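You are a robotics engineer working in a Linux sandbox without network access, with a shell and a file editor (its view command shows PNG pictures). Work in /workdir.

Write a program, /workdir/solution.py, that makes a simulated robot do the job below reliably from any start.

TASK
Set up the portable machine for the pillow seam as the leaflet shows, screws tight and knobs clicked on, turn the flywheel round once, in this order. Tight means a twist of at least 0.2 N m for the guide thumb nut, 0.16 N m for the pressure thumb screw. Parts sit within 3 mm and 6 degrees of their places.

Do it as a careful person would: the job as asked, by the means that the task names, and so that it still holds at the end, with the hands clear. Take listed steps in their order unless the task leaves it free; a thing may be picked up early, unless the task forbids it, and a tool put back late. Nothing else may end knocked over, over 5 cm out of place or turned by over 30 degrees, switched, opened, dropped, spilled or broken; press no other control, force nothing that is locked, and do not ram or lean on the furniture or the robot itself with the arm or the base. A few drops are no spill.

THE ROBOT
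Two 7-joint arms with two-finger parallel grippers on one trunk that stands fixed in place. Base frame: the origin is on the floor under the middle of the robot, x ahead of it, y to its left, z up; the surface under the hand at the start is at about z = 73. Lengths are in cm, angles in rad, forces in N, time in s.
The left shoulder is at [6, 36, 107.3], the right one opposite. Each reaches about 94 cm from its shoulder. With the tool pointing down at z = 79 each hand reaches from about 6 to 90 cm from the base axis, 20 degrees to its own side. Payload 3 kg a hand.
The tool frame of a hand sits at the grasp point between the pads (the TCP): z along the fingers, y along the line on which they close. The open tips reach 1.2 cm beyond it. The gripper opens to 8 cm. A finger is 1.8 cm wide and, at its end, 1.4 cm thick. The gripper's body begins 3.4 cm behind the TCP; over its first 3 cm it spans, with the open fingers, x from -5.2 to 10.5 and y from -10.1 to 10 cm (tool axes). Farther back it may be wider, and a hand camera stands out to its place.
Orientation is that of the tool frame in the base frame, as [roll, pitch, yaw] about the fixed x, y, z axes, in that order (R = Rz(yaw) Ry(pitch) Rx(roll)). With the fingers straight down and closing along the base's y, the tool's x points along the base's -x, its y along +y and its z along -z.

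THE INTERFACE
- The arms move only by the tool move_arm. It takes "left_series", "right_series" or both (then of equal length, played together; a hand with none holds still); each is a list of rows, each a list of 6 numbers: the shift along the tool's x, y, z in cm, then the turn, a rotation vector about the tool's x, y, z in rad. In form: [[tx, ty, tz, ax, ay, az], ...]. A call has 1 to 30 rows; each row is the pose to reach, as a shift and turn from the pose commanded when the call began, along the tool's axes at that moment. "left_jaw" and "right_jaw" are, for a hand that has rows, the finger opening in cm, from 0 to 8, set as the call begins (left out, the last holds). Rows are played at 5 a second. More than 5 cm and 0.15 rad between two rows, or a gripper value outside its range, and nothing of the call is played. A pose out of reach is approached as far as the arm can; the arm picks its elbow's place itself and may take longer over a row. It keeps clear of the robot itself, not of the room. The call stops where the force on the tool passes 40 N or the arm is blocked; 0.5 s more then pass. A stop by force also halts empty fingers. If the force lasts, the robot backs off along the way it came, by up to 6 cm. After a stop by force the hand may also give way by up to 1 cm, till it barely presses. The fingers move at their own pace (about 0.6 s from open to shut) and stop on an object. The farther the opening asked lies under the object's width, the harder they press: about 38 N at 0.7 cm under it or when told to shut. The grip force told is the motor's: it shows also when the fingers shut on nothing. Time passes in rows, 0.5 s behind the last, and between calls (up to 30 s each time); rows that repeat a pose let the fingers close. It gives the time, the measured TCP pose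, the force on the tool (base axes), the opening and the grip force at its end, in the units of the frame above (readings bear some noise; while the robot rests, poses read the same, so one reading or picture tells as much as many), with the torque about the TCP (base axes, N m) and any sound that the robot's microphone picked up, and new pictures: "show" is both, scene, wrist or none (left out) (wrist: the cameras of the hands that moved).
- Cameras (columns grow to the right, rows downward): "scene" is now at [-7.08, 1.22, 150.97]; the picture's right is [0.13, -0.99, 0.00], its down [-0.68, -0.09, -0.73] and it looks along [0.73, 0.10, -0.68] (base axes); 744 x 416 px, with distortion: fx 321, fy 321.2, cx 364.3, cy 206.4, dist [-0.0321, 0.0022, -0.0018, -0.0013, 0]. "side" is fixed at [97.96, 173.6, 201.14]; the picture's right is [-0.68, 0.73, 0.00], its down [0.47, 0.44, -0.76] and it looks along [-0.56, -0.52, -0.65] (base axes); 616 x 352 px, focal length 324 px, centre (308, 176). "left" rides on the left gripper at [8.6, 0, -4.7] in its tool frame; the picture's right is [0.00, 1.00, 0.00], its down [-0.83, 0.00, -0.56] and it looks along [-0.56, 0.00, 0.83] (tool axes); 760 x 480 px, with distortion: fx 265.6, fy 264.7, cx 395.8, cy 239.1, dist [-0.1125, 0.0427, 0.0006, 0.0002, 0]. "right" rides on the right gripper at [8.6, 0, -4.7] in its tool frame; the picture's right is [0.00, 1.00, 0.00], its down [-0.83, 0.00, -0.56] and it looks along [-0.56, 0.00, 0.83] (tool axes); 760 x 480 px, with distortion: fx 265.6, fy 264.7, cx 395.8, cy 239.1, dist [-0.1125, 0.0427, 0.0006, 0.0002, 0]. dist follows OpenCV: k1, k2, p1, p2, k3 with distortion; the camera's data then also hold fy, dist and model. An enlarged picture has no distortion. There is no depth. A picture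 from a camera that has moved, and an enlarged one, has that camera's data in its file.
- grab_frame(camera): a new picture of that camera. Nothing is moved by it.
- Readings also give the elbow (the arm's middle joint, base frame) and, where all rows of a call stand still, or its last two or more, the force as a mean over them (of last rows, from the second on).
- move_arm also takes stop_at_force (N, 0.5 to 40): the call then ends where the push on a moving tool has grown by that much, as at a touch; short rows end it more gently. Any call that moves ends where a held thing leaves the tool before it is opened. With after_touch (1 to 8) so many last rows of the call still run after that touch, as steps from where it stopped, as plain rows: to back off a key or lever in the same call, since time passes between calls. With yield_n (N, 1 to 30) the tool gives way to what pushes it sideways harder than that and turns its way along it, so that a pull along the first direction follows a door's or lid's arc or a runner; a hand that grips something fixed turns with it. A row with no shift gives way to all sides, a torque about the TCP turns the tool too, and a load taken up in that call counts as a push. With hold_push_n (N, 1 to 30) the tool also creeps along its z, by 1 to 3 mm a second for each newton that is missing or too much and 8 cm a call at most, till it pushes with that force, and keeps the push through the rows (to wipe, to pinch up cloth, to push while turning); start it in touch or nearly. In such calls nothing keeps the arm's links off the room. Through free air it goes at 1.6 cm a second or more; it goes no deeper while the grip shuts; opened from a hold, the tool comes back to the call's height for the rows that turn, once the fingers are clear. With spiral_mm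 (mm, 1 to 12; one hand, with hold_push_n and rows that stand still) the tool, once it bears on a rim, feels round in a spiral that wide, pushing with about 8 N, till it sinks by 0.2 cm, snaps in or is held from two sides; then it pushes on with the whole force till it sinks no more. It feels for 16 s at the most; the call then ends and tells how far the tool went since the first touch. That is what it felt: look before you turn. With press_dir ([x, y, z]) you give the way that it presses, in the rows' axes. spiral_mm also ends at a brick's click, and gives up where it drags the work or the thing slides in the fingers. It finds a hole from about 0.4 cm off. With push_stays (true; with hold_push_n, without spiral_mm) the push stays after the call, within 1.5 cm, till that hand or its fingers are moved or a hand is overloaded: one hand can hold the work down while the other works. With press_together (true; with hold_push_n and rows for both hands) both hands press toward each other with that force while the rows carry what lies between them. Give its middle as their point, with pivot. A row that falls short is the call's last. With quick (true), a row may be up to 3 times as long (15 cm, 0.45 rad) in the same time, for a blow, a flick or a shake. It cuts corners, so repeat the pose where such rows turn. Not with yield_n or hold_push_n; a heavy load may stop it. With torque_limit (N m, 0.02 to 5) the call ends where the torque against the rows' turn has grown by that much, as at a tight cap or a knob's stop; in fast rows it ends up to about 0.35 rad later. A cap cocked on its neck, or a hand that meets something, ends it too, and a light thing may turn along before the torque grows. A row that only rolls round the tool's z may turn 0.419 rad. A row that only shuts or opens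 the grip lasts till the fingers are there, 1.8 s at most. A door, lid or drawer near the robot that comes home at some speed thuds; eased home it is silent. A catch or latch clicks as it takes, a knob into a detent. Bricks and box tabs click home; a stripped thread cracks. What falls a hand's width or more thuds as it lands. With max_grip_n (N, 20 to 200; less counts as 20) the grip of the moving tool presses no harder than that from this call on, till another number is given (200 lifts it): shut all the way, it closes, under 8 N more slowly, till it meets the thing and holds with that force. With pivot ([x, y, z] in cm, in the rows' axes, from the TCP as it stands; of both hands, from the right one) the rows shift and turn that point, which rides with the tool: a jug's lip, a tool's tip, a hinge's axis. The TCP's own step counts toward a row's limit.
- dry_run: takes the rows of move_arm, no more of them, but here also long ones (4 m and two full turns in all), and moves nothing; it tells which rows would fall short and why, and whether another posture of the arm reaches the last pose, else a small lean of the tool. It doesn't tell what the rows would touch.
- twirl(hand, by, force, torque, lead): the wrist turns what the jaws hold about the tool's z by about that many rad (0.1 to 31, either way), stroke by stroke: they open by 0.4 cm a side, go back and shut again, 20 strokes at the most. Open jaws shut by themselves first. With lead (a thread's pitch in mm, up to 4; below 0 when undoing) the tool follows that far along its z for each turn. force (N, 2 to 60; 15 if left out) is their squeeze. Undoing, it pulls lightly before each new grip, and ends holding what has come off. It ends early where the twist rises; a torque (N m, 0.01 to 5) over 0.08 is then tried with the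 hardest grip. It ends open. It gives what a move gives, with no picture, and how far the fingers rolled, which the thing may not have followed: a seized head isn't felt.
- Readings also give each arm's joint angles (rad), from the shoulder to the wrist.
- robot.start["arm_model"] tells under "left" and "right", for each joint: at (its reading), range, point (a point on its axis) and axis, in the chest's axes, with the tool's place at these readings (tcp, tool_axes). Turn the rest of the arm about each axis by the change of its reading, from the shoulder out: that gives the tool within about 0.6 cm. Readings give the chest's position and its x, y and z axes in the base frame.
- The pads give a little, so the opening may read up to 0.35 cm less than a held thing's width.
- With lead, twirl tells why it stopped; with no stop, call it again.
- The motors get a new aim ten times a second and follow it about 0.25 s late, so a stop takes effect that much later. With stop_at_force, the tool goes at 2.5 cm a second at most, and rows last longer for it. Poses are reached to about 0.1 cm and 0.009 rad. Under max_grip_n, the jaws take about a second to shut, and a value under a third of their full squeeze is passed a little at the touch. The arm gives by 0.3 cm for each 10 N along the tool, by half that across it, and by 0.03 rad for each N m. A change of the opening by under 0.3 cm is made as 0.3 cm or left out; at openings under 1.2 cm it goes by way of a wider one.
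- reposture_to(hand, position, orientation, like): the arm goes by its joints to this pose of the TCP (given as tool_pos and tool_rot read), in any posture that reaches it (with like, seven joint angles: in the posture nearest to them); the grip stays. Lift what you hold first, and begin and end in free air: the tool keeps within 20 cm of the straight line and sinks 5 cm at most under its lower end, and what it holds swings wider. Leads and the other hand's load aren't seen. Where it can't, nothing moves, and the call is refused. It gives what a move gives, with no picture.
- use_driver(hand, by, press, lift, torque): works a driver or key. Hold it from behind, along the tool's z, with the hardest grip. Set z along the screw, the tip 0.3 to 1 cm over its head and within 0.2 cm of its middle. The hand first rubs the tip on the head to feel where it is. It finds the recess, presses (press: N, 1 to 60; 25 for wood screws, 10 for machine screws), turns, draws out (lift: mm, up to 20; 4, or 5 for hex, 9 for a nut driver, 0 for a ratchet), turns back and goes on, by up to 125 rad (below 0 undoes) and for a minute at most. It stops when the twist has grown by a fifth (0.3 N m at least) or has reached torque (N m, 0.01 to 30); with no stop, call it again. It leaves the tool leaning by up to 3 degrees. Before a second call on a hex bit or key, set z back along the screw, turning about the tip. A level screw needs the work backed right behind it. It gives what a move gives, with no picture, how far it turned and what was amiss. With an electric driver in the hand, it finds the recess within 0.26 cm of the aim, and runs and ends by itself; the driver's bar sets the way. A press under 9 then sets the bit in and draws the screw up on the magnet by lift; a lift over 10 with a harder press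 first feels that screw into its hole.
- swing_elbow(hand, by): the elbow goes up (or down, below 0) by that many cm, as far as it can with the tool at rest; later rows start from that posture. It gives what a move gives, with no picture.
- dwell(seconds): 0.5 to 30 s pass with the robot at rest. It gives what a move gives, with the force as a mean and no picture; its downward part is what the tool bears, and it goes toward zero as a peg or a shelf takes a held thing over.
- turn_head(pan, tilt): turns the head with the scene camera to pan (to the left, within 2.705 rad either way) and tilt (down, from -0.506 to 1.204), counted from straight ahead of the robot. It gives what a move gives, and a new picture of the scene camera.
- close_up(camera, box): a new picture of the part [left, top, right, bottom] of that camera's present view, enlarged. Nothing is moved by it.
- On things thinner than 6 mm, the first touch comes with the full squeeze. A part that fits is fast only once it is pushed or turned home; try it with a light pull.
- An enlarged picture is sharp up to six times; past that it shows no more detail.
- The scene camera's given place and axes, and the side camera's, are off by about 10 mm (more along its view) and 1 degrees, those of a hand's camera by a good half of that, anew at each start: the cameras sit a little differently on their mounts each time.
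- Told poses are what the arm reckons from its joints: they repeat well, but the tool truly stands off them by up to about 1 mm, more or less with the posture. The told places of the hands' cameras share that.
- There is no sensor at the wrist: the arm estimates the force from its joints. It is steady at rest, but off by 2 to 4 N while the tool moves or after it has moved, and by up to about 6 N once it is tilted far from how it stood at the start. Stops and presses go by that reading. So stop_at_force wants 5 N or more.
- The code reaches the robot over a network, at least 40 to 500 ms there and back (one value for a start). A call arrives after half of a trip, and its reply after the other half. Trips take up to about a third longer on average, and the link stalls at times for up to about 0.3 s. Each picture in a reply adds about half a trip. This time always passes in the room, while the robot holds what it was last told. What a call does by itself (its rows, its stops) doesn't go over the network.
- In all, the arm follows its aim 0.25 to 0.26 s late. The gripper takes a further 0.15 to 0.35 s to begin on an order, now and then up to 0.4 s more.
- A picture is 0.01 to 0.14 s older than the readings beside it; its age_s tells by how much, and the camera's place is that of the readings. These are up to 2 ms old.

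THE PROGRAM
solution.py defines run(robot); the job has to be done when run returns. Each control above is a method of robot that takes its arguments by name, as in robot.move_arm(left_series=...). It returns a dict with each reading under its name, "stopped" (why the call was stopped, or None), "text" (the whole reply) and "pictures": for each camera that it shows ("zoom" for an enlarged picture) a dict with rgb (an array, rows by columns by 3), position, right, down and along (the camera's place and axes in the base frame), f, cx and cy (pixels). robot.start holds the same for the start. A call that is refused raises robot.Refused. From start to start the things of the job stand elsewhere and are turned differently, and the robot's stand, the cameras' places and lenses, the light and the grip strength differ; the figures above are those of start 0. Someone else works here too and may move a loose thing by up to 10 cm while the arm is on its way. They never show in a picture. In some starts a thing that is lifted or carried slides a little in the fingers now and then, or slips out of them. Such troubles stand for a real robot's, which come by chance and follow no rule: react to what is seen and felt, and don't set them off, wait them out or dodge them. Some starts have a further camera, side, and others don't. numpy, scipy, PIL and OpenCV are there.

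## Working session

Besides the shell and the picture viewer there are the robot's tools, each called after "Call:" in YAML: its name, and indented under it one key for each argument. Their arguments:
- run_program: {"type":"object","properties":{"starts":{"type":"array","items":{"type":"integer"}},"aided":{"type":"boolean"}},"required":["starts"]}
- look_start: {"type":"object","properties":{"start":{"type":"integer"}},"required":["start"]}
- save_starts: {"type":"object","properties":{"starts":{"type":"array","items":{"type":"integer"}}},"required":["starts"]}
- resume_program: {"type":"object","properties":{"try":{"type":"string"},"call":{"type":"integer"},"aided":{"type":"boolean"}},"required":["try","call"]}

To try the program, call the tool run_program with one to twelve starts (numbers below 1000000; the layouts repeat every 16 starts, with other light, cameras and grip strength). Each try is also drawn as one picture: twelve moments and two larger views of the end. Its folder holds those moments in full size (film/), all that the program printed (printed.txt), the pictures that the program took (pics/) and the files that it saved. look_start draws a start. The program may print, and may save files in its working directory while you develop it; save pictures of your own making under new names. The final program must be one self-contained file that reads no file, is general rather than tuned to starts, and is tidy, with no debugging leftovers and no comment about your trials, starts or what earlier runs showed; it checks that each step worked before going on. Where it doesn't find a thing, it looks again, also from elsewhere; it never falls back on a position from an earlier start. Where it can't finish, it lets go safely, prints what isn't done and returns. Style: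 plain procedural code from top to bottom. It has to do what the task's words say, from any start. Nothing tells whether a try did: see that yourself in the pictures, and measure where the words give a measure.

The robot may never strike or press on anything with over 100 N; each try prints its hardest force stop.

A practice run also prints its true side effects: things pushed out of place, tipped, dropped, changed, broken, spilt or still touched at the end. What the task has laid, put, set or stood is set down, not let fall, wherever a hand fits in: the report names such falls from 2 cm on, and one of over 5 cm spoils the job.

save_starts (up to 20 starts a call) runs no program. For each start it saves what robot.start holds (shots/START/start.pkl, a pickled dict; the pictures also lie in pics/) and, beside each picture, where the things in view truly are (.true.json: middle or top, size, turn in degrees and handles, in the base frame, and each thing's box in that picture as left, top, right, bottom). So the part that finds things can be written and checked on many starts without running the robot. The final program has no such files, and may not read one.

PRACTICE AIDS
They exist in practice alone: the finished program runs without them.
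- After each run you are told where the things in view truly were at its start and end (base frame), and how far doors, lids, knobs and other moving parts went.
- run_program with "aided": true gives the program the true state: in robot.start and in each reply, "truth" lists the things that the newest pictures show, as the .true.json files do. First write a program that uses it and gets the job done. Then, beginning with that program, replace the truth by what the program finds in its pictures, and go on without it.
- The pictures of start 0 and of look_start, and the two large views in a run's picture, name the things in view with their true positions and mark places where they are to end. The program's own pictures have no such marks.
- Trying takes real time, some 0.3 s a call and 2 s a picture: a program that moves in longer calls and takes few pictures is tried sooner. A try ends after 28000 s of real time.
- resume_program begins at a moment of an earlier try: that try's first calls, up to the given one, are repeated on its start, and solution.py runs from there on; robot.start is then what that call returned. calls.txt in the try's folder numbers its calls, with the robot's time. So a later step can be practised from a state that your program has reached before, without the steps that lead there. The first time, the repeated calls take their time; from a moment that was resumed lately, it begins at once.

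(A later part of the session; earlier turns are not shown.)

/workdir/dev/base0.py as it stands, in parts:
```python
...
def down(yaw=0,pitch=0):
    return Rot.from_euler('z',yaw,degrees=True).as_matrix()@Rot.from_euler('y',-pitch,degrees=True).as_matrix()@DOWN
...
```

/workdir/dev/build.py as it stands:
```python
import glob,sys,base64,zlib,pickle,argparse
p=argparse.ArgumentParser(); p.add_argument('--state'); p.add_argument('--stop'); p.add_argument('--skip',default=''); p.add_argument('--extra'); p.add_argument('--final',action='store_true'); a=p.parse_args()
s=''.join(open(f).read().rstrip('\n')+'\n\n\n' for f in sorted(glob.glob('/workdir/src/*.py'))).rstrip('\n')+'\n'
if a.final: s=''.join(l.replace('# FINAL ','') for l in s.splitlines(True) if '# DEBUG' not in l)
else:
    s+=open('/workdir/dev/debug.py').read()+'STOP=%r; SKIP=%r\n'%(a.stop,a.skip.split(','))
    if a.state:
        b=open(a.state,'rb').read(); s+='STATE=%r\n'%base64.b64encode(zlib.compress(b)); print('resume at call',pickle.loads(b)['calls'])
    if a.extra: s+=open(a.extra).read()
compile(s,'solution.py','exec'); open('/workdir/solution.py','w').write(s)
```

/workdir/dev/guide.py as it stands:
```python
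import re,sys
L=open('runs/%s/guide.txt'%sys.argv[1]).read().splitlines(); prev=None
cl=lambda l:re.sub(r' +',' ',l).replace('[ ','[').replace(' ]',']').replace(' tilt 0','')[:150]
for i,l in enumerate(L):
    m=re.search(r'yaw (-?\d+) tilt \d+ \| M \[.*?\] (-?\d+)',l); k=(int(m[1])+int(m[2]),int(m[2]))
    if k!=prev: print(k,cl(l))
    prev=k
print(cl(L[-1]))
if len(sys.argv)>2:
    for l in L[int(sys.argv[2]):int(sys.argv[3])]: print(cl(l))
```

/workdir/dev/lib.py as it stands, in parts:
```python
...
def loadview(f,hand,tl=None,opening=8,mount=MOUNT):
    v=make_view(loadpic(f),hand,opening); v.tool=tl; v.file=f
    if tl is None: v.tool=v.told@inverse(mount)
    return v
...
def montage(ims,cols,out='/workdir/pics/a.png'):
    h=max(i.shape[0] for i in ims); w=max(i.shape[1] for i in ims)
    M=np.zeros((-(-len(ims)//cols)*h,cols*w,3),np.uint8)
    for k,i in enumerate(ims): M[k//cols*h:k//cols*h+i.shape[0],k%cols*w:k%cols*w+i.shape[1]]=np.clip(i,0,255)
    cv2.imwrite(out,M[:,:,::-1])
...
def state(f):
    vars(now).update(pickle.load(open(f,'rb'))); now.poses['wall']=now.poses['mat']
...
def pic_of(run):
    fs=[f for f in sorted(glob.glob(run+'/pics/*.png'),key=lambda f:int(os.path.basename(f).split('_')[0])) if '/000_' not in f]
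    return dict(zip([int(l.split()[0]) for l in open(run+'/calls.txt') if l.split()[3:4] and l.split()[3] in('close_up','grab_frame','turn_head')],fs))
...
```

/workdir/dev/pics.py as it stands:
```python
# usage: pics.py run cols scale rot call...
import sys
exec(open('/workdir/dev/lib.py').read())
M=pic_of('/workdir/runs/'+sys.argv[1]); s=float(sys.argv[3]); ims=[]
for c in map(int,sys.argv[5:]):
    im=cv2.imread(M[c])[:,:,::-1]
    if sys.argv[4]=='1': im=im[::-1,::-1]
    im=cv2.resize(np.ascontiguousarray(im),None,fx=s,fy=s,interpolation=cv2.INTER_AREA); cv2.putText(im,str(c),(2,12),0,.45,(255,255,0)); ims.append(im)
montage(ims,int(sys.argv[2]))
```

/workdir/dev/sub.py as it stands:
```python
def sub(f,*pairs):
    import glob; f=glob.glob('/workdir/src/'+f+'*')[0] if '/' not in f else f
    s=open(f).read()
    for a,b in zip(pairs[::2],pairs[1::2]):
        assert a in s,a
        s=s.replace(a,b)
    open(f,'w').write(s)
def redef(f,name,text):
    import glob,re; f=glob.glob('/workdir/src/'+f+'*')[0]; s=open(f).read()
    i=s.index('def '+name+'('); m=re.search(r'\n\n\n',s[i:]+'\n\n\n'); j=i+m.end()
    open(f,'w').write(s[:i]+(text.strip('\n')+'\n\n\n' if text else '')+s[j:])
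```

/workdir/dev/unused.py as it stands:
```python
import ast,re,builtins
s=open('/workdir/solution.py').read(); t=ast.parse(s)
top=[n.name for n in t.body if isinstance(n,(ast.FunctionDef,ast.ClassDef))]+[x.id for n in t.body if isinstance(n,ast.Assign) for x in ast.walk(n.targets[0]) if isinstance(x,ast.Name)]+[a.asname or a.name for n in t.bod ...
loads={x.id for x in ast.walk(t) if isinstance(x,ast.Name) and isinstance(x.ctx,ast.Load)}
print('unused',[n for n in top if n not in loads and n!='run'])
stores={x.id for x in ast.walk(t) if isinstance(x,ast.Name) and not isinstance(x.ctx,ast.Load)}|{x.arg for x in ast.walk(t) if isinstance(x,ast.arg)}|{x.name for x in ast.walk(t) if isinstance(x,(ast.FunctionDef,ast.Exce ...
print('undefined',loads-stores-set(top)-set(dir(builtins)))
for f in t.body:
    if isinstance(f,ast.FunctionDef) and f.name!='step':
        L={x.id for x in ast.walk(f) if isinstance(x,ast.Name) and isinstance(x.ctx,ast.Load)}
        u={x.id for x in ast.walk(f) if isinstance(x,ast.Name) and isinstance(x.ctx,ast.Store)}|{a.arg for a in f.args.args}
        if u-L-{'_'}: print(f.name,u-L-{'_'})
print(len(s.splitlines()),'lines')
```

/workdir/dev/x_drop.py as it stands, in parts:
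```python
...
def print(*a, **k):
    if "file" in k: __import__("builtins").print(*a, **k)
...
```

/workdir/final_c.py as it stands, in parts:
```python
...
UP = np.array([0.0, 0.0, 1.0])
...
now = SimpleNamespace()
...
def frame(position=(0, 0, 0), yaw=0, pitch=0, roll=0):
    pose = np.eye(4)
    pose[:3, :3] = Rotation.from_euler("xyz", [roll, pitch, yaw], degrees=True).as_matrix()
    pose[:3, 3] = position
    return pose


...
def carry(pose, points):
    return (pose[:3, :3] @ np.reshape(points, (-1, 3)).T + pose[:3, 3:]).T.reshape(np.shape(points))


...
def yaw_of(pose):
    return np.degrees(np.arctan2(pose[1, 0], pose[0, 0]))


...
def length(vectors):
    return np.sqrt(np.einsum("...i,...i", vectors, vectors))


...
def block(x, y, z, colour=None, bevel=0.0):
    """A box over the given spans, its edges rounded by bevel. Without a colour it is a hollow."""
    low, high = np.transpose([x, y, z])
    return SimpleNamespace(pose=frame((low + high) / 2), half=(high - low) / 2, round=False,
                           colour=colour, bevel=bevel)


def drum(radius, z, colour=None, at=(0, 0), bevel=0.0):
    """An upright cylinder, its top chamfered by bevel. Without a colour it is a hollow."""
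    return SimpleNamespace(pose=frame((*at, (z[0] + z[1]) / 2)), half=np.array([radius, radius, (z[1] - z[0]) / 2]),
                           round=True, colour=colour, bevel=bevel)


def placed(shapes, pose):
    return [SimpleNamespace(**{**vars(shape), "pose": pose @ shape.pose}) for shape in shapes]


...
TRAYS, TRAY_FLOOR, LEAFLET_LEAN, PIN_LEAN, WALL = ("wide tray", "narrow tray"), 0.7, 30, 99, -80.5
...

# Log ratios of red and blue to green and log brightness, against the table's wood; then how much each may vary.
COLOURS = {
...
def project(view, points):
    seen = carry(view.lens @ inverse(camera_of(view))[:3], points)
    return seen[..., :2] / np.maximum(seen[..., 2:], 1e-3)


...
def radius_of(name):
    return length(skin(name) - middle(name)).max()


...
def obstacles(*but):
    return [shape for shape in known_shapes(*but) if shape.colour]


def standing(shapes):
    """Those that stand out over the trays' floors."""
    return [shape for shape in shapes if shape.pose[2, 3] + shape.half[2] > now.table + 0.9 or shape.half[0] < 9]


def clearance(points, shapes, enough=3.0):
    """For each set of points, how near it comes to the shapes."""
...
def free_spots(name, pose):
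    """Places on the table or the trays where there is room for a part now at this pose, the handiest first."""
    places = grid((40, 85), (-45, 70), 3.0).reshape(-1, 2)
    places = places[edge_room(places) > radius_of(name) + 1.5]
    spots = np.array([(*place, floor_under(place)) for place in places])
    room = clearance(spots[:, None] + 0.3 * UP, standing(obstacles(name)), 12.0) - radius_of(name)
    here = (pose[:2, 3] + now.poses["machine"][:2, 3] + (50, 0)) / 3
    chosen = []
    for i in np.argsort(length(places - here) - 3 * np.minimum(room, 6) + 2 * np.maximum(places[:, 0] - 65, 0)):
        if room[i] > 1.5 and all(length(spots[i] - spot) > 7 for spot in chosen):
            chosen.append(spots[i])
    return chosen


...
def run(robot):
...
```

```bash
cd /workdir; python3 dev/guide.py $(ls runs | tail -1) 40 60; grep "stroke" runs/$(ls runs | tail -1)/log.txt | tail -9 | cut -c1-150
```

```text
(-100, -100) 334 None 9 guide [-0.16 -0.07 -0.11] yaw 0 | M [64.2, 2.0] -100.0 0 | tcp [-0.66 -5.29 27.24] [-1.3, -0.9, -0.2] 6.23
(-100, -99) 368 0.0 5 guide [-0.09 -0.07 -0.11] yaw -1 | M [64.1, 2.2] -99.0 0 | tcp [0.09 -0.19 1.42] [-0.7, -3.8, -0.1] 2.46
(-99, -99) 379 None 11 guide [-0.09 -0.07 -0.11] yaw 0 | M [64.1, 2.2] -99.0 0 | tcp [0.13 -0.04 1.31] [-7.5, 4.6, -0.4] 3.26
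(-100, -99) 380 0.0 5 guide [-0.19 -0.08 -0.11] yaw -1 | M [64.1, 2.1] -99.0 0 | tcp [-0.04 -0.07 1.23] [-4.9, 4.4, 0.1] 2.46
(-99, -99) 385 0.0 5 guide [-0.09 -0.07 -0.11] yaw 0 | M [64.1, 2.2] -99.0 0 | tcp [0.14 -0.23 1.41] [-1.2, -1.1, -0.2] 2.45
(-98, -98) 414 0.0 5 guide [-0.12 -0.08 -0.11] yaw 0 | M [63.9, 2.7] -98.0 0 | tcp [-0.01 -0.19 1.26] [1.8, -5.7, -1.7] 2.51
(-97, -98) 469 0.0 5 guide [-0.12 -0.08 -0.11] yaw 1 | M [63.7, 3.2] -98.0 0 | tcp [0.15 -0.3 1.23] [-4.3, 6.6, 0.3] 2.47
(-98, -98) 473 0.0 5 guide [-0.13 0.02 -0.11] yaw 0 | M [63.7, 3.2] -98.0 0 | tcp [0.32 -0.39 1.28] [-4.2, 9.7, -1.0] 2.5
(-97, -98) 477 0.0 5 guide [-0.03 0.03 -0.11] yaw 1 | M [63.8, 3.1] -98.0 0 | tcp [0.26 -0.32 1.28] [-5.9, 7.3, -1.4] 2.45
(-97, -97) 486 None 11 guide [-0.07 0.02 -0.11] yaw 0 | M [63.8, 3.1] -97.0 0 | tcp [-0.12 -0.33 1.29] [1.4, 5.3, 2.8] 2.44
556 None 12 guide [-0.15 -0.09 -0.11] yaw 0 | M [63.4, 3.8] -97.0 0 | tcp [1.15 -3.73 11.12] [2.2, 1.1, -1.9] 4.06
385 0.0 5 guide [-0.09 -0.07 -0.11] yaw 0 | M [64.1, 2.2] -99.0 0 | tcp [0.14 -0.23 1.41] [-1.2, -1.1, -0.2] 2.45
386 None 10 guide [-0.09 -0.07 -0.11] yaw 0 | M [64.1, 2.2] -99.0 0 | tcp [-0.07 -0.26 1.43] [1.1, -4.7, 2.9] 2.45
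387 3.3 5 guide [-0.09 -0.07 -0.11] yaw 0 | M [64.1, 2.2] -99.0 0 | tcp [-0.06 -0.26 1.44] [-0.4, 1.1, -0.9] 3.25
388 None 11 guide [-0.09 -0.07 -0.11] yaw 0 | M [64.1, 2.2] -99.0 0 | tcp [-0.29 -0.28 1.2] [-0.4, -0.8, 0.4] 3.3
389 0.0 5 guide [-0.07 -0.16 -0.11] yaw 0 | M [64.0, 2.4] -99.0 0 | tcp [0.05 -0.09 1.17] [2.6, -3.9, -1.0] 2.46
390 None 10 guide [-0.09 -0.07 -0.11] yaw 0 | M [63.9, 2.4] -99.0 0 | tcp [0.04 -0. 1.17] [5.2, -5.7, -1.4] 2.46
391 3.3 5 guide [-0.09 -0.07 -0.11] yaw 0 | M [63.9, 2.4] -99.0 0 | tcp [0.04 -0. 1.17] [0.8, 1.6, -1.1] 3.26
392 None 11 guide [-0.09 -0.07 -0.11] yaw 0 | M [63.9, 2.4] -99.0 0 | tcp [-0.21 -0.27 1.46] [-2.9, 1.0, -1.5] 3.28
393 0.0 5 guide [-0.19 -0.08 -0.11] yaw 0 | M [63.9, 2.5] -99.0 0 | tcp [0.13 -0.23 1.42] [-0.9, -4.6, -1.3] 2.45
394 None 10 guide [-0.19 -0.08 -0.11] yaw 0 | M [63.9, 2.5] -99.0 0 | tcp [-0.1 -0.25 1.43] [-6.2, 0.8, 6.2] 2.45
395 3.3 5 guide [-0.19 -0.08 -0.11] yaw 0 | M [63.9, 2.5] -99.0 0 | tcp [-0.1 -0.26 1.43] [0.8, 1.4, -1.3] 3.25
396 None 11 guide [-0.19 -0.08 -0.11] yaw 0 | M [63.9, 2.5] -99.0 0 | tcp [0.1 0.05 1.12] [-4.9, 2.5, -3.0] 3.25
397 0.0 5 guide [-0.19 -0.08 -0.11] yaw 0 | M [64.0, 2.5] -99.0 0 | tcp [-0.03 -0.07 1.1] [-5.2, 6.3, -2.0] 2.46
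398 None 10 guide [-0.07 -0.16 -0.11] yaw 0 | M [64.0, 2.5] -99.0 0 | tcp [0.04 -0.05 1.1] [-1.5, 4.7, -2.6] 2.46
399 3.3 5 guide [-0.07 -0.16 -0.11] yaw 0 | M [64.0, 2.5] -99.0 0 | tcp [0.04 -0.05 1.11] [0.9, 1.5, -2.0] 3.26
400 None 11 guide [-0.07 -0.16 -0.11] yaw 0 | M [64.0, 2.5] -99.0 0 | tcp [0.36 -0.24 1.52] [-4.7, 3.0, -0.9] 3.26
401 0.0 5 guide [-0.09 -0.07 -0.11] yaw 0 | M [64.0, 2.5] -99.0 0 | tcp [0.19 -0.28 1.47] [-8.9, 8.6, -0.2] 2.45
402 None 10 guide [-0.09 -0.07 -0.11] yaw 0 | M [64.0, 2.5] -99.0 0 | tcp [-0.07 -0.3 1.45] [-9.7, 9.8, 6.6] 2.45
403 3.3 5 guide [-0.09 -0.07 -0.11] yaw 0 | M [64.0, 2.5] -99.0 0 | tcp [-0.07 -0.29 1.46] [1.4, 2.2, -0.8] 3.25
405 None 11 guide [-0.09 -0.07 -0.11] yaw 0 | M [64.0, 2.5] -99.0 0 | tcp [0.35 -0.11 1.2] [-3.5, 0.7, -1.7] 3.25
[513 1022s] stroke -0.01 [1.3, 1.7, -1.5] [-0.04 -0.1  -0.6 ] yaw 144 tilt 0 35.0 [63.6, 3.3, 84.2] -97.0 True
[517 1033s] stroke 0.02 [1.8, 2.3, -1.1] [-0.05 -0.   -0.6 ] yaw 91 tilt 0 35.4 [63.5, 3.4, 84.2] -97.0 True
[522 1044s] stroke 0.35 [0.0, 1.7, -0.3] [ 0.06 -0.09 -0.6 ] yaw 63 tilt 0 35.4 [63.5, 3.6, 84.2] -97.0 True
[527 1055s] stroke 0.03 [1.1, 1.7, -1.3] [-0.05 -0.   -0.6 ] yaw 62 tilt 0 35.0 [63.4, 3.6, 84.2] -97.0 True
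[532 1065s] stroke 0.34 [1.5, 1.9, -1.9] [-0.05 -0.   -0.6 ] yaw 62 tilt 0 34.6 [63.4, 3.6, 84.2] -97.0 True
[537 1077s] stroke 0.28 [0.9, 1.9, -3.1] [-0.04 -0.1  -0.6 ] yaw 61 tilt 0 35.0 [63.4, 3.7, 84.2] -97.0 True
[542 1089s] stroke 0.10 [1.5, 2.0, -0.3] [ 0.06 -0.09 -0.6 ] yaw 60 tilt 0 35.0 [63.4, 3.8, 84.2] -97.0 True
[547 1100s] stroke 0.10 [1.2, 2.0, -0.9] [-0.04 -0.1  -0.6 ] yaw 60 tilt 0 35.1 [63.4, 3.8, 84.2] -97.0 True
[552 1108s] stroke 0.06 [2.1, 2.0, -0.8] [-0.04 -0.1  -0.6 ] yaw 60 tilt 0 35.2 [63.4, 3.8, 84.2] -97.0 False
```

```bash
cd /workdir && sed -n 600,680p runs/054_start225/calls.txt | awk '{printf "%s:%s:%s ", $1,$2,substr($4,1,4)}'; python3 - <<'EOF'
exec(open('dev/lib.py').read())
M=pic_of('runs/054_start225'); cs=[c for c in M if 615<c<700]; print(cs)
import subprocess; subprocess.run(['python3','dev/pics.py','054_start225','6','0.33','1',*map(str,cs[-30:])])
EOF
```

```text
600:1108.7:clos 601:1110.5:move 602:1111.6:move 603:1112.8:move 604:1114.0:move 605:1116.6:move 606:1119.2:move 607:1120.4:move 608:1122.8:move 609:1124.2:move 610:1124.3:clos 611:1126.3:move 612:1126.5:clos 613:1128.7:move 614:1136.2:repo 615:1138.4:move 616:1138.5:clos 617:1142.6:move 618:1142.7:clos 619:1146.0:move 620:1146.1:clos 621:1148.7:move 622:1149.9:move 623:1151.1:move 624:1153.3:move 625:1155.3:move 626:1157.1:move 627:1157.2:clos 628:1165.2:move 629:1168.8:move 630:1170.0:move 631:1170.1:clos 632:1172.3:move 633:1174.3:move 634:1176.1:move 635:1178.6:move 636:1181.8:move 637:1185.6:repo 638:1188.3:repo 639:1190.5:move 640:1190.6:clos 641:1194.7:move 642:1194.8:clos 643:1198.0:move 644:1198.1:clos 645:1200.6:move 646:1201.8:move 647:1202.8:move 648:1204.4:move 649:1207.6:move 650:1209.1:repo 651:1211.1:move 652:1212.2:dwel 653:1212.3:grab 654:1212.4:clos 655:1212.7:clos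 656:1212.8:clos 657:1213.0:clos 658:1214.3:repo 659:1215.9:move 660:1217.0:dwel 661:1217.1:grab 662:1217.2:clos 663:1217.4:clos 664:1217.5:clos 665:1217.7:clos 666:1229.3:repo 667:1231.5:move 668:1231.6:clos 669:1235.8:move 670:1235.9:clos 671:1239.1:move 672:1239.2:clos 673:1242.5:move 674:1244.5:move 675:1246.3:move 676:1246.4:clos 677:1252.0:move 678:1253.2:move 679:1256.2:move 680:1256.3:clos [616, 618, 620, 627, 631, 640, 642, 644, 653, 654, 655, 656, 657, 661, 662, 663, 664, 665, 668, 670, 672, 676, 680, 682, 684, 686, 696, 698]
```

View /workdir/pics/a.png

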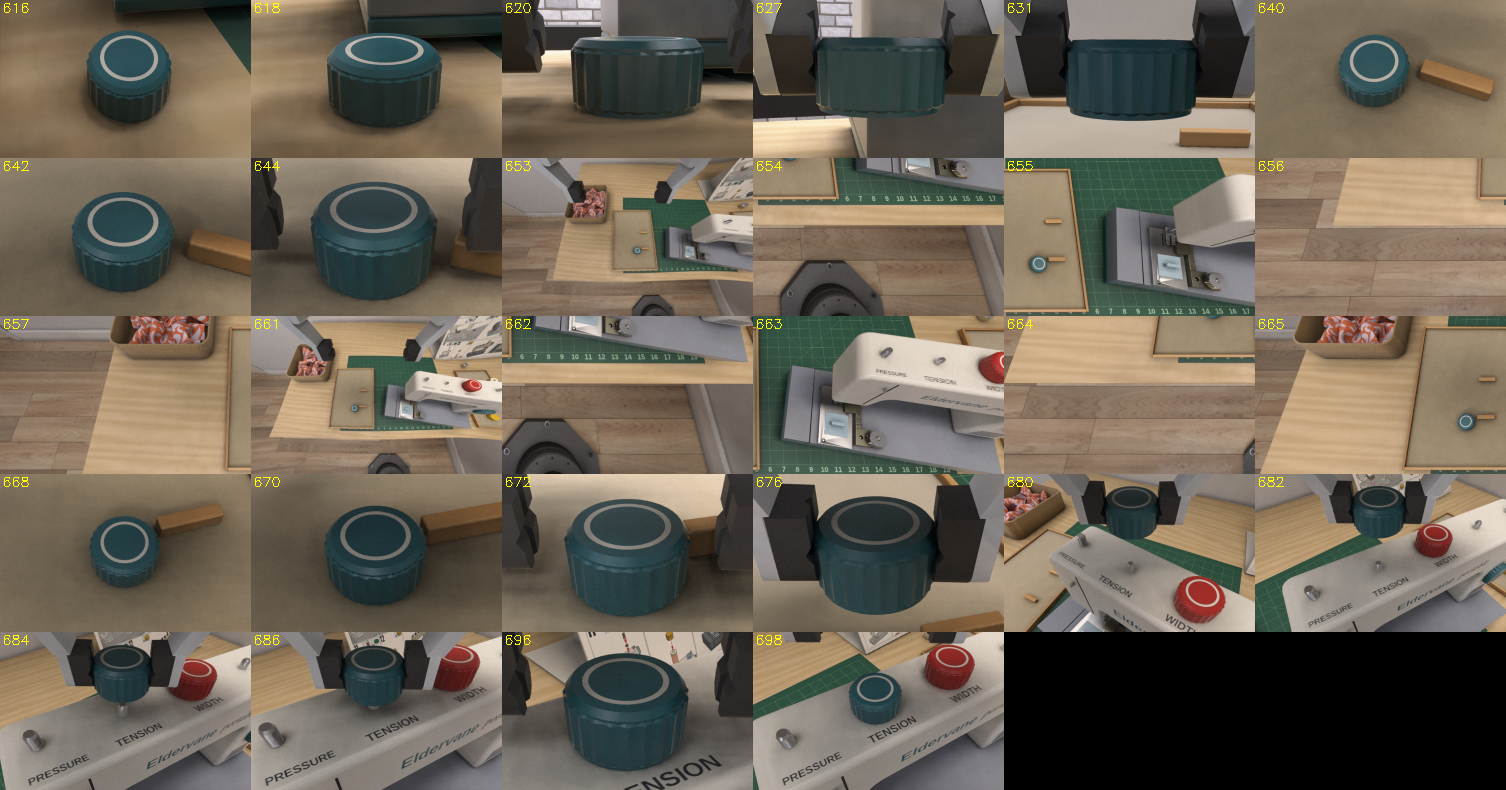

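```bash
cd /workdir && grep -n twirl runs/054_start230/calls.txt | tail -1; python3 - <<'EOF'
exec(open('dev/lib.py').read())
t=[int(l.split()[0]) for l in open('runs/054_start230/calls.txt') if 'twirl' in l][-1]
M=pic_of('runs/054_start230'); cs=[c for c in M if c>t+35 and not (c-1 in M or c+1 in M)][:42]; print(cs)
import subprocess; subprocess.run(['python3','dev/pics.py','054_start230','7','0.29','1',*map(str,cs)])
EOF
```

```text
712:712 1489.3 s twirl
[748, 752, 754, 784, 786, 816, 818, 848, 850, 852, 860, 864, 873, 875, 877, 884, 888, 890, 892, 894, 903, 905, 910, 912, 914, 921, 925, 927, 929, 931, 940, 942, 944, 946, 955, 957, 960, 962, 964, 971, 975, 977]
```

View /workdir/pics/a.png

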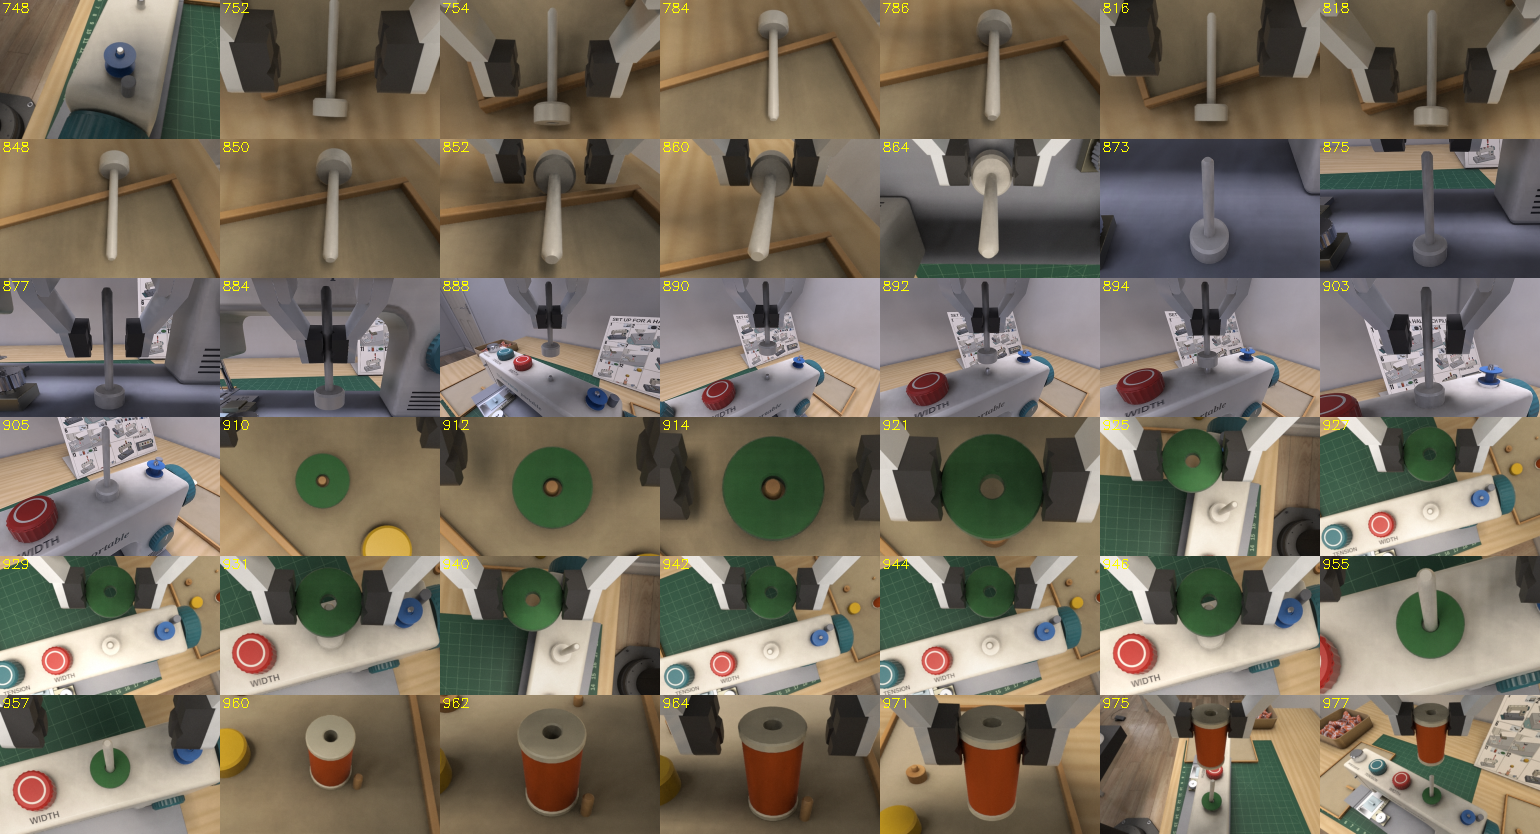

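```bash
cd /workdir && grep -n "TRAYS" -B1 -A6 src/34_find.py src/52_survey.py | head -90; cat dev/ortho.py | head -20; python3 - <<'EOF'
exec(open('dev/lib.py').read())
for r in ('050_start202','050_start190','050_start197','050_start199','050_start204','050_start205','050_start206','050_start203'):
    state('runs/%s/state_nut.pkl'%r); print(r,*[(t,now.poses[t][:2,3].round(1),round(yaw_of(now.poses[t]))) for t in TRAYS])
EOF
```

```text
src/34_find.py-121-    floor = np.full(places.shape[:-1], now.table)
src/34_find.py:122:    for name, number in (*product(TRAYS, [0]), *product(["machine"], range(2, 4 + on_top))):
src/34_find.py-123-        if name in now.poses:
src/34_find.py-124-            shape = placed(SHAPES[name], now.poses[name])[number]
src/34_find.py-125-            inside = distance_to(shape, np.insert(places[..., :2], 2, shape.pose[2, 3], -1)) < 0
src/34_find.py-126-            floor = np.where(inside, shape.pose[2, 3] + shape.half[2], floor)
src/34_find.py-127-    return floor
src/34_find.py-128-
--
src/34_find.py-234-    return any(np.mean(distance_to(shape, points) < 0) > (0.3 if shape.half[2] < 1 and shape.half[0] > 9 else 0.05)
src/34_find.py:235:               for shape in obstacles(name, "leaflet", *TRAYS) if np.median(shape.half) > 0.5)
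src/34_find.py-236-
src/34_find.py-237-
src/34_find.py-238-def is_pierced(name, pose, views):
src/34_find.py-239-    """Whether the middle of a round part's upper face differs from the ring round it. That tells the nut from the screw."""
src/34_find.py-240-    ring = np.array([(np.cos(a), np.sin(a), 0) for a in np.arange(0, 6.2, 0.5)])
src/34_find.py-241-    inner, outer = (carry(pose, radius * ring + 2 * middle(name) * (pose[2, 2] > 0)) for radius in (0.12, 0.65))
--
src/52_survey.py-37-    log("table", now.table, [to_twist(now.mount_error[h]) for h in HANDS])  # DEBUG
src/52_survey.py:38:    for name in ("machine", "mat", *TRAYS, "basket"):
src/52_survey.py-39-        pose, sure = find_large(name, whole)
src/52_survey.py-40-        log("found", name, "%.2f" % sure, err(name, pose))  # DEBUG
src/52_survey.py-41-        if sure > 0.25:
src/52_survey.py-42-            now.poses[name] = pose
src/52_survey.py-43-        elif name in ("machine", "mat"):
src/52_survey.py-44-            raise Setback(f"the {name} is nowhere to be seen")
import sys; sys.path.insert(0,'dev')
from tools import *
def ortho(c,m=np.zeros(6),z=73,x=(25,115),y=(-65,95),s=0.4):
    X,Y=np.meshgrid(np.arange(x[1],x[0],-s),np.arange(y[1],y[0],-s),indexing='ij')
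    P=np.c_[X.ravel(),Y.ravel(),np.full(X.size,z)]
    uv=proj(c,P,m).astype(np.float32); p,R=fix(c,m); uv[((P-p)@R)[:,2]<1]=-1
    im=cv2.remap(c['rgb'],uv[:,0].reshape(X.shape),uv[:,1].reshape(X.shape),cv2.INTER_LINEAR)[:,:,::-1].copy()
    for a in range(30,x[1],10):
        cv2.putText(im,str(a),(0,int((x[1]-a)/s)+3),0,.3,(0,255,255))
        for b in range(-60,y[1],10): cv2.circle(im,(int((y[1]-b)/s),int((x[1]-a)/s)),1,(0,0,255) if b else (255,255,0),-1)
    return im
if __name__=='__main__':
    ims=[ortho(load(f'shots/{s}/pics/000_side.png')) for s in range(16)]
    cv2.imwrite('pics/a.png',np.vstack([np.hstack(ims[i:i+4]) for i in range(0,16,4)]))
050_start202 ('wide tray', array([57.9, 33.4]), 0) ('narrow tray', array([ 59.4, -33. ]), -1)
050_start190 ('wide tray', array([57.2, 47.7]), 7) ('narrow tray', array([ 58.1, -17.4]), 0)
050_start197 ('wide tray', array([67.8, 38.4]), 0) ('narrow tray', array([ 67.8, -27.3]), 0)
050_start199 ('wide tray', array([57.7, 43.4]), 0) ('narrow tray', array([ 57.9, -22.3]), 1)
050_start204 ('wide tray', array([62.5, 48.5]), 1) ('narrow tray', array([ 62.7, -17.6]), 0)
050_start205 ('wide tray', array([53.1, 28.4]), 0) ('narrow tray', array([ 53.1, -37.2]), 0)
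050_start206 ('wide tray', array([57.3, 47.6]), 7) ('narrow tray', array([ 58.1, -17.7]), 0)
050_start203 ('wide tray', array([62.8, 38.3]), 0) ('narrow tray', array([ 62.8, -27.3]), 0)
```

```bash
cd /workdir && cat > /tmp/t.py <<'EOF'
exec(open('dev/lib.py').read())
ims=[]
for r in ('050_start202','050_start197','050_start199','050_start205','050_start203','050_start190'):
    state('runs/%s/state_nut.pkl'%r); M=pic_of('runs/'+r)
    for t in TRAYS:
        X,Y=np.meshgrid(np.arange(-16,16,0.08),np.arange(10.5,-10.5,-0.08)); P=carry(now.poses[t],np.stack([X,Y,0*X+0.9],-1)); best=None
        for c in [c for c in M if c<45]:
            hand='left' if now.poses[t][1,3]>10 else 'right'
            v=loadview(M[c],hand,None,8,now.first[hand].mount); uv=project(v,P).astype(np.float32)
            ok=((uv>0)&(uv<v.image.shape[1::-1])).all(-1).mean(); d=length(v.told[:3,3]-now.poses[t][:3,3])
            sc=ok**3*v.lens[0,0]/d
            if best is None or sc>best[0]: best=sc,cv2.remap(v.image,uv[...,0],uv[...,1],cv2.INTER_LINEAR)
        im=best[1].copy()
        for a in range(-15,16,5):
            for b in range(-10,11,5): cv2.circle(im,(int((a+16)/.08),int((10.5-b)/.08)),1,(255,0,255) if a or b else (255,255,0),-1)
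        ims.append(im)
montage(ims,4)
EOF
python3 /tmp/t.py
```

```text
(no output)
```

View /workdir/pics/a.png

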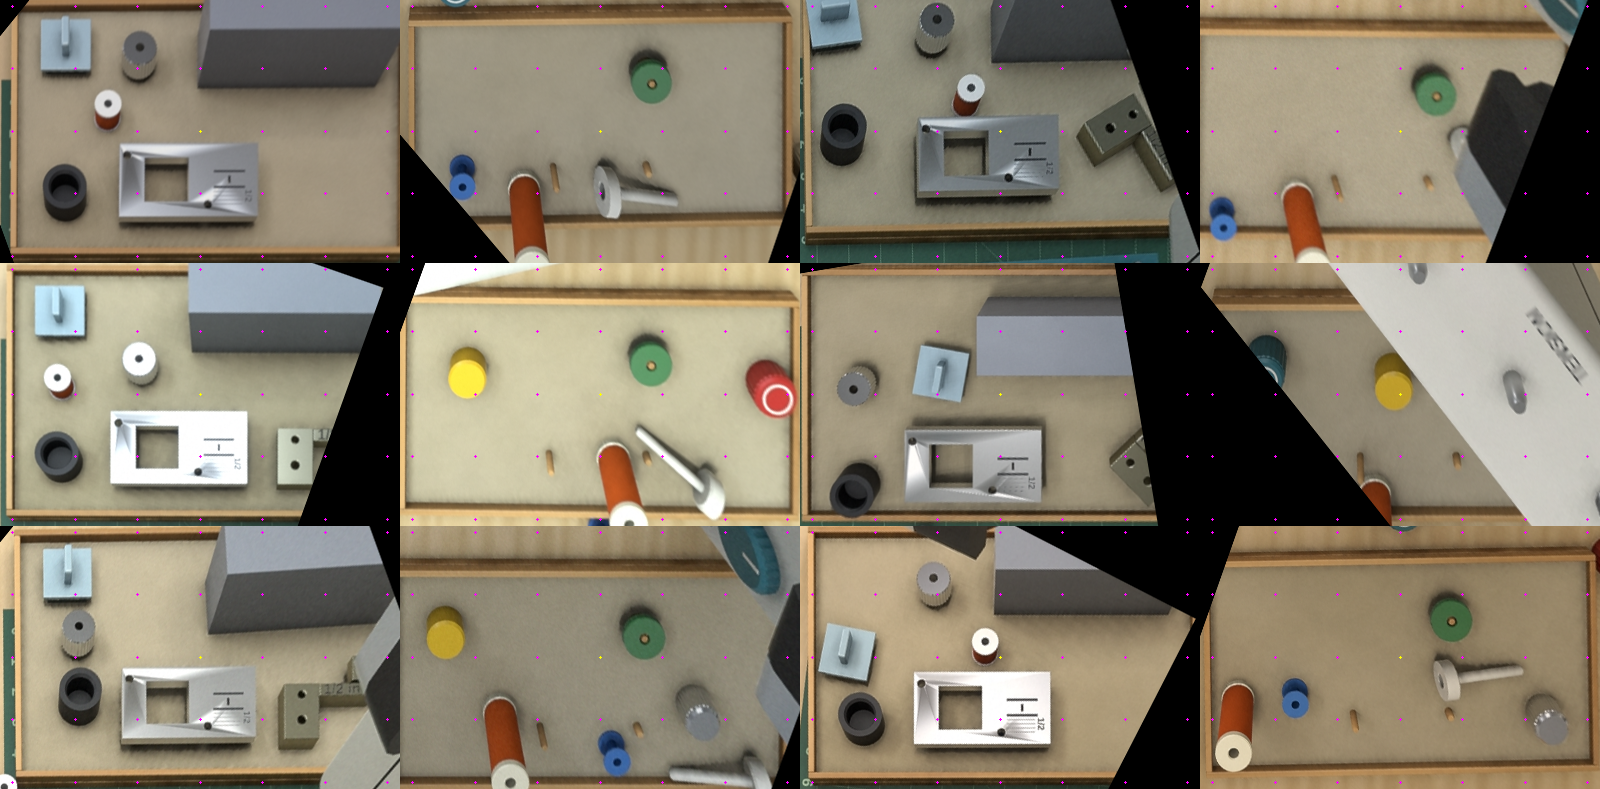

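```bash
cd /workdir && cat > /tmp/t.py <<'EOF'
exec(open('dev/lib.py').read())
M=pic_of('runs/054_start225'); ims=[]
X,Y=np.meshgrid(np.arange(-17,17,0.06),np.arange(12,-12,-0.06)); P=carry(frame((68,28.5,73)),np.stack([X,Y,0*X+1.1],-1))
for c in (653,665):
    v=loadview(M[c],'left'); uv=project(v,P).astype(np.float32); im=cv2.remap(v.image,uv[...,0],uv[...,1],cv2.INTER_LINEAR)
    for a in range(-15,16,5):
        for b in range(-10,11,5): cv2.circle(im,(int((a+17)/.06),int((12-b)/.06)),1,(255,0,255) if a or b else (255,255,0),-1)
    ims.append(im)
montage(ims,2)
EOF
python3 /tmp/t.py
```

```text
(no output)
```

View /workdir/pics/a.png

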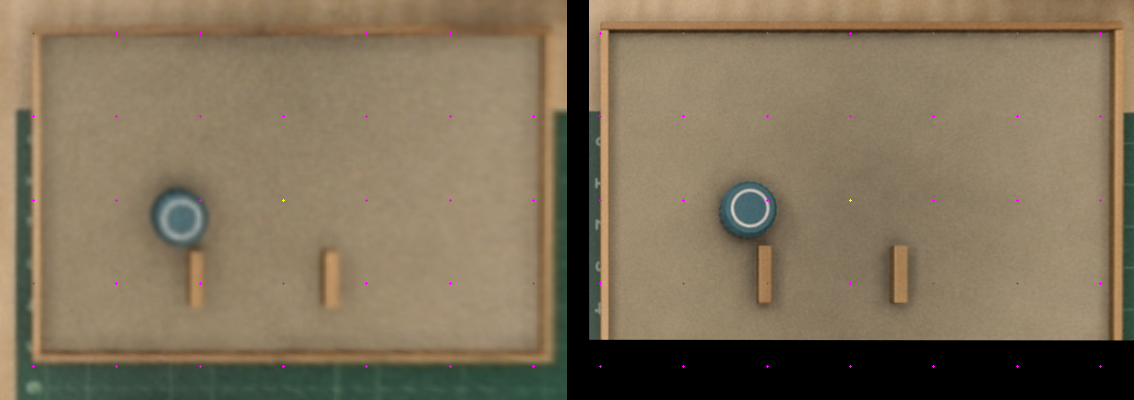

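```bash
cd /workdir && cat > /tmp/e.py <<'EOF'
exec(open('dev/sub.py').read())
sub('22','''# Log ratios of red''','''# The blocks and pegs on the trays' floors, which are kept clear of when a part is set down.
RESTS = {"wide tray": [block((x - 0.4, x + 0.4), (-6.7, -3.3), (TRAY_FLOOR, 1.45)) for x in (-5.8, 2.3)],
         "narrow tray": [drum(0.6, (TRAY_FLOOR, 2.2), None, at) for at in ((-4, -4), (3.8, -4), (3.8, 4))]}

# Log ratios of red''')
sub('42','''    room = clearance(spots[:, None] + 0.3 * UP, standing(obstacles(name)), 12.0) - radius_of(name)
''','''    rests = [shape for tray in TRAYS if tray in now.poses for shape in placed(RESTS[tray], now.poses[tray])]
    room = clearance(spots[:, None] + 0.3 * UP, standing(obstacles(name)) + rests, 12.0) - radius_of(name)
''')
EOF
python3 /tmp/e.py; cat > /tmp/f.py <<'EOF'
exec(open('dev/lib.py').read())
R=RESTS
for r in ('050_start202','050_start197','050_start199','050_start205','050_start203','050_start190'):
    for st,n in (('guide','guide'),('tensionknob','tension knob'),('cap','cap')):
        state('runs/%s/state_%s.pkl'%(r,st)); out=[]
        for RESTS in ({t:[] for t in TRAYS},R):
            sp=free_spots(n,now.poses[n]); rests=[s for t in TRAYS for s in placed(R[t],now.poses[t])]
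            out.append((len(sp),round(float(clearance(np.array(sp[:6])[:,None]+.3*UP,rests,12.).min()-radius_of(n)),1)))
        print(r,n,out)
EOF
python3 /tmp/f.py; python3 dev/build.py --final && python3 dev/unused.py; awk 'length>130' solution.py; grep -c "DEBUG" solution.py; cp solution.py final_d.py; rm -rf src_058; cp -r src src_058; diff final_c.py final_d.py
```

```text
050_start202 guide [(9, 7.2), (9, 7.2)]
050_start202 tension knob [(28, 8.7), (27, 8.7)]
050_start202 cap [(27, 9.1), (27, 9.1)]
050_start197 guide [(10, -3.0), (9, 7.2)]
050_start197 tension knob [(25, 8.8), (24, 8.8)]
050_start197 cap [(27, 9.0), (27, 9.0)]
050_start199 guide [(15, 5.0), (15, 5.0)]
050_start199 tension knob [(32, 10.2), (31, 10.2)]
050_start199 cap [(32, 7.1), (32, 7.1)]
050_start205 guide [(13, 5.0), (13, 5.0)]
050_start205 tension knob [(32, 8.1), (32, 8.1)]
050_start205 cap [(32, 8.3), (32, 8.3)]
050_start203 guide [(11, 7.2), (11, 7.2)]
050_start203 tension knob [(35, 7.6), (36, 7.6)]
050_start203 cap [(32, 2.1), (34, 10.4)]
050_start190 guide [(17, -3.3), (16, 7.2)]
050_start190 tension knob [(32, 8.2), (31, 8.2)]
050_start190 cap [(35, 10.3), (35, 10.3)]
unused []
undefined set()
2241 lines
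0
285a286,289
> # The blocks and pegs on the trays' floors, which are kept clear of when a part is set down.
> RESTS = {"wide tray": [block((x - 0.4, x + 0.4), (-6.7, -3.3), (TRAY_FLOOR, 1.45)) for x in (-5.8, 2.3)],
>          "narrow tray": [drum(0.6, (TRAY_FLOOR, 2.2), None, at) for at in ((-4, -4), (3.8, -4), (3.8, 4))]}
> 
1115c1119,1120
<     room = clearance(spots[:, None] + 0.3 * UP, standing(obstacles(name)), 12.0) - radius_of(name)
---
>     rests = [shape for tray in TRAYS if tray in now.poses for shape in placed(RESTS[tray], now.poses[tray])]
>     room = clearance(spots[:, None] + 0.3 * UP, standing(obstacles(name)) + rests, 12.0) - radius_of(name)
1963c1968,1969
<         go(hand, first, turn_rad=0.145)
---
>         back = [tool(hand), *between(tool(hand), first, 4, 0.14)[:-1]]
>         go(hand, *shifted(np.array(back), 0.5 * UP), first, turn_rad=0.145)    # lifted, so as not to brush the guide
```

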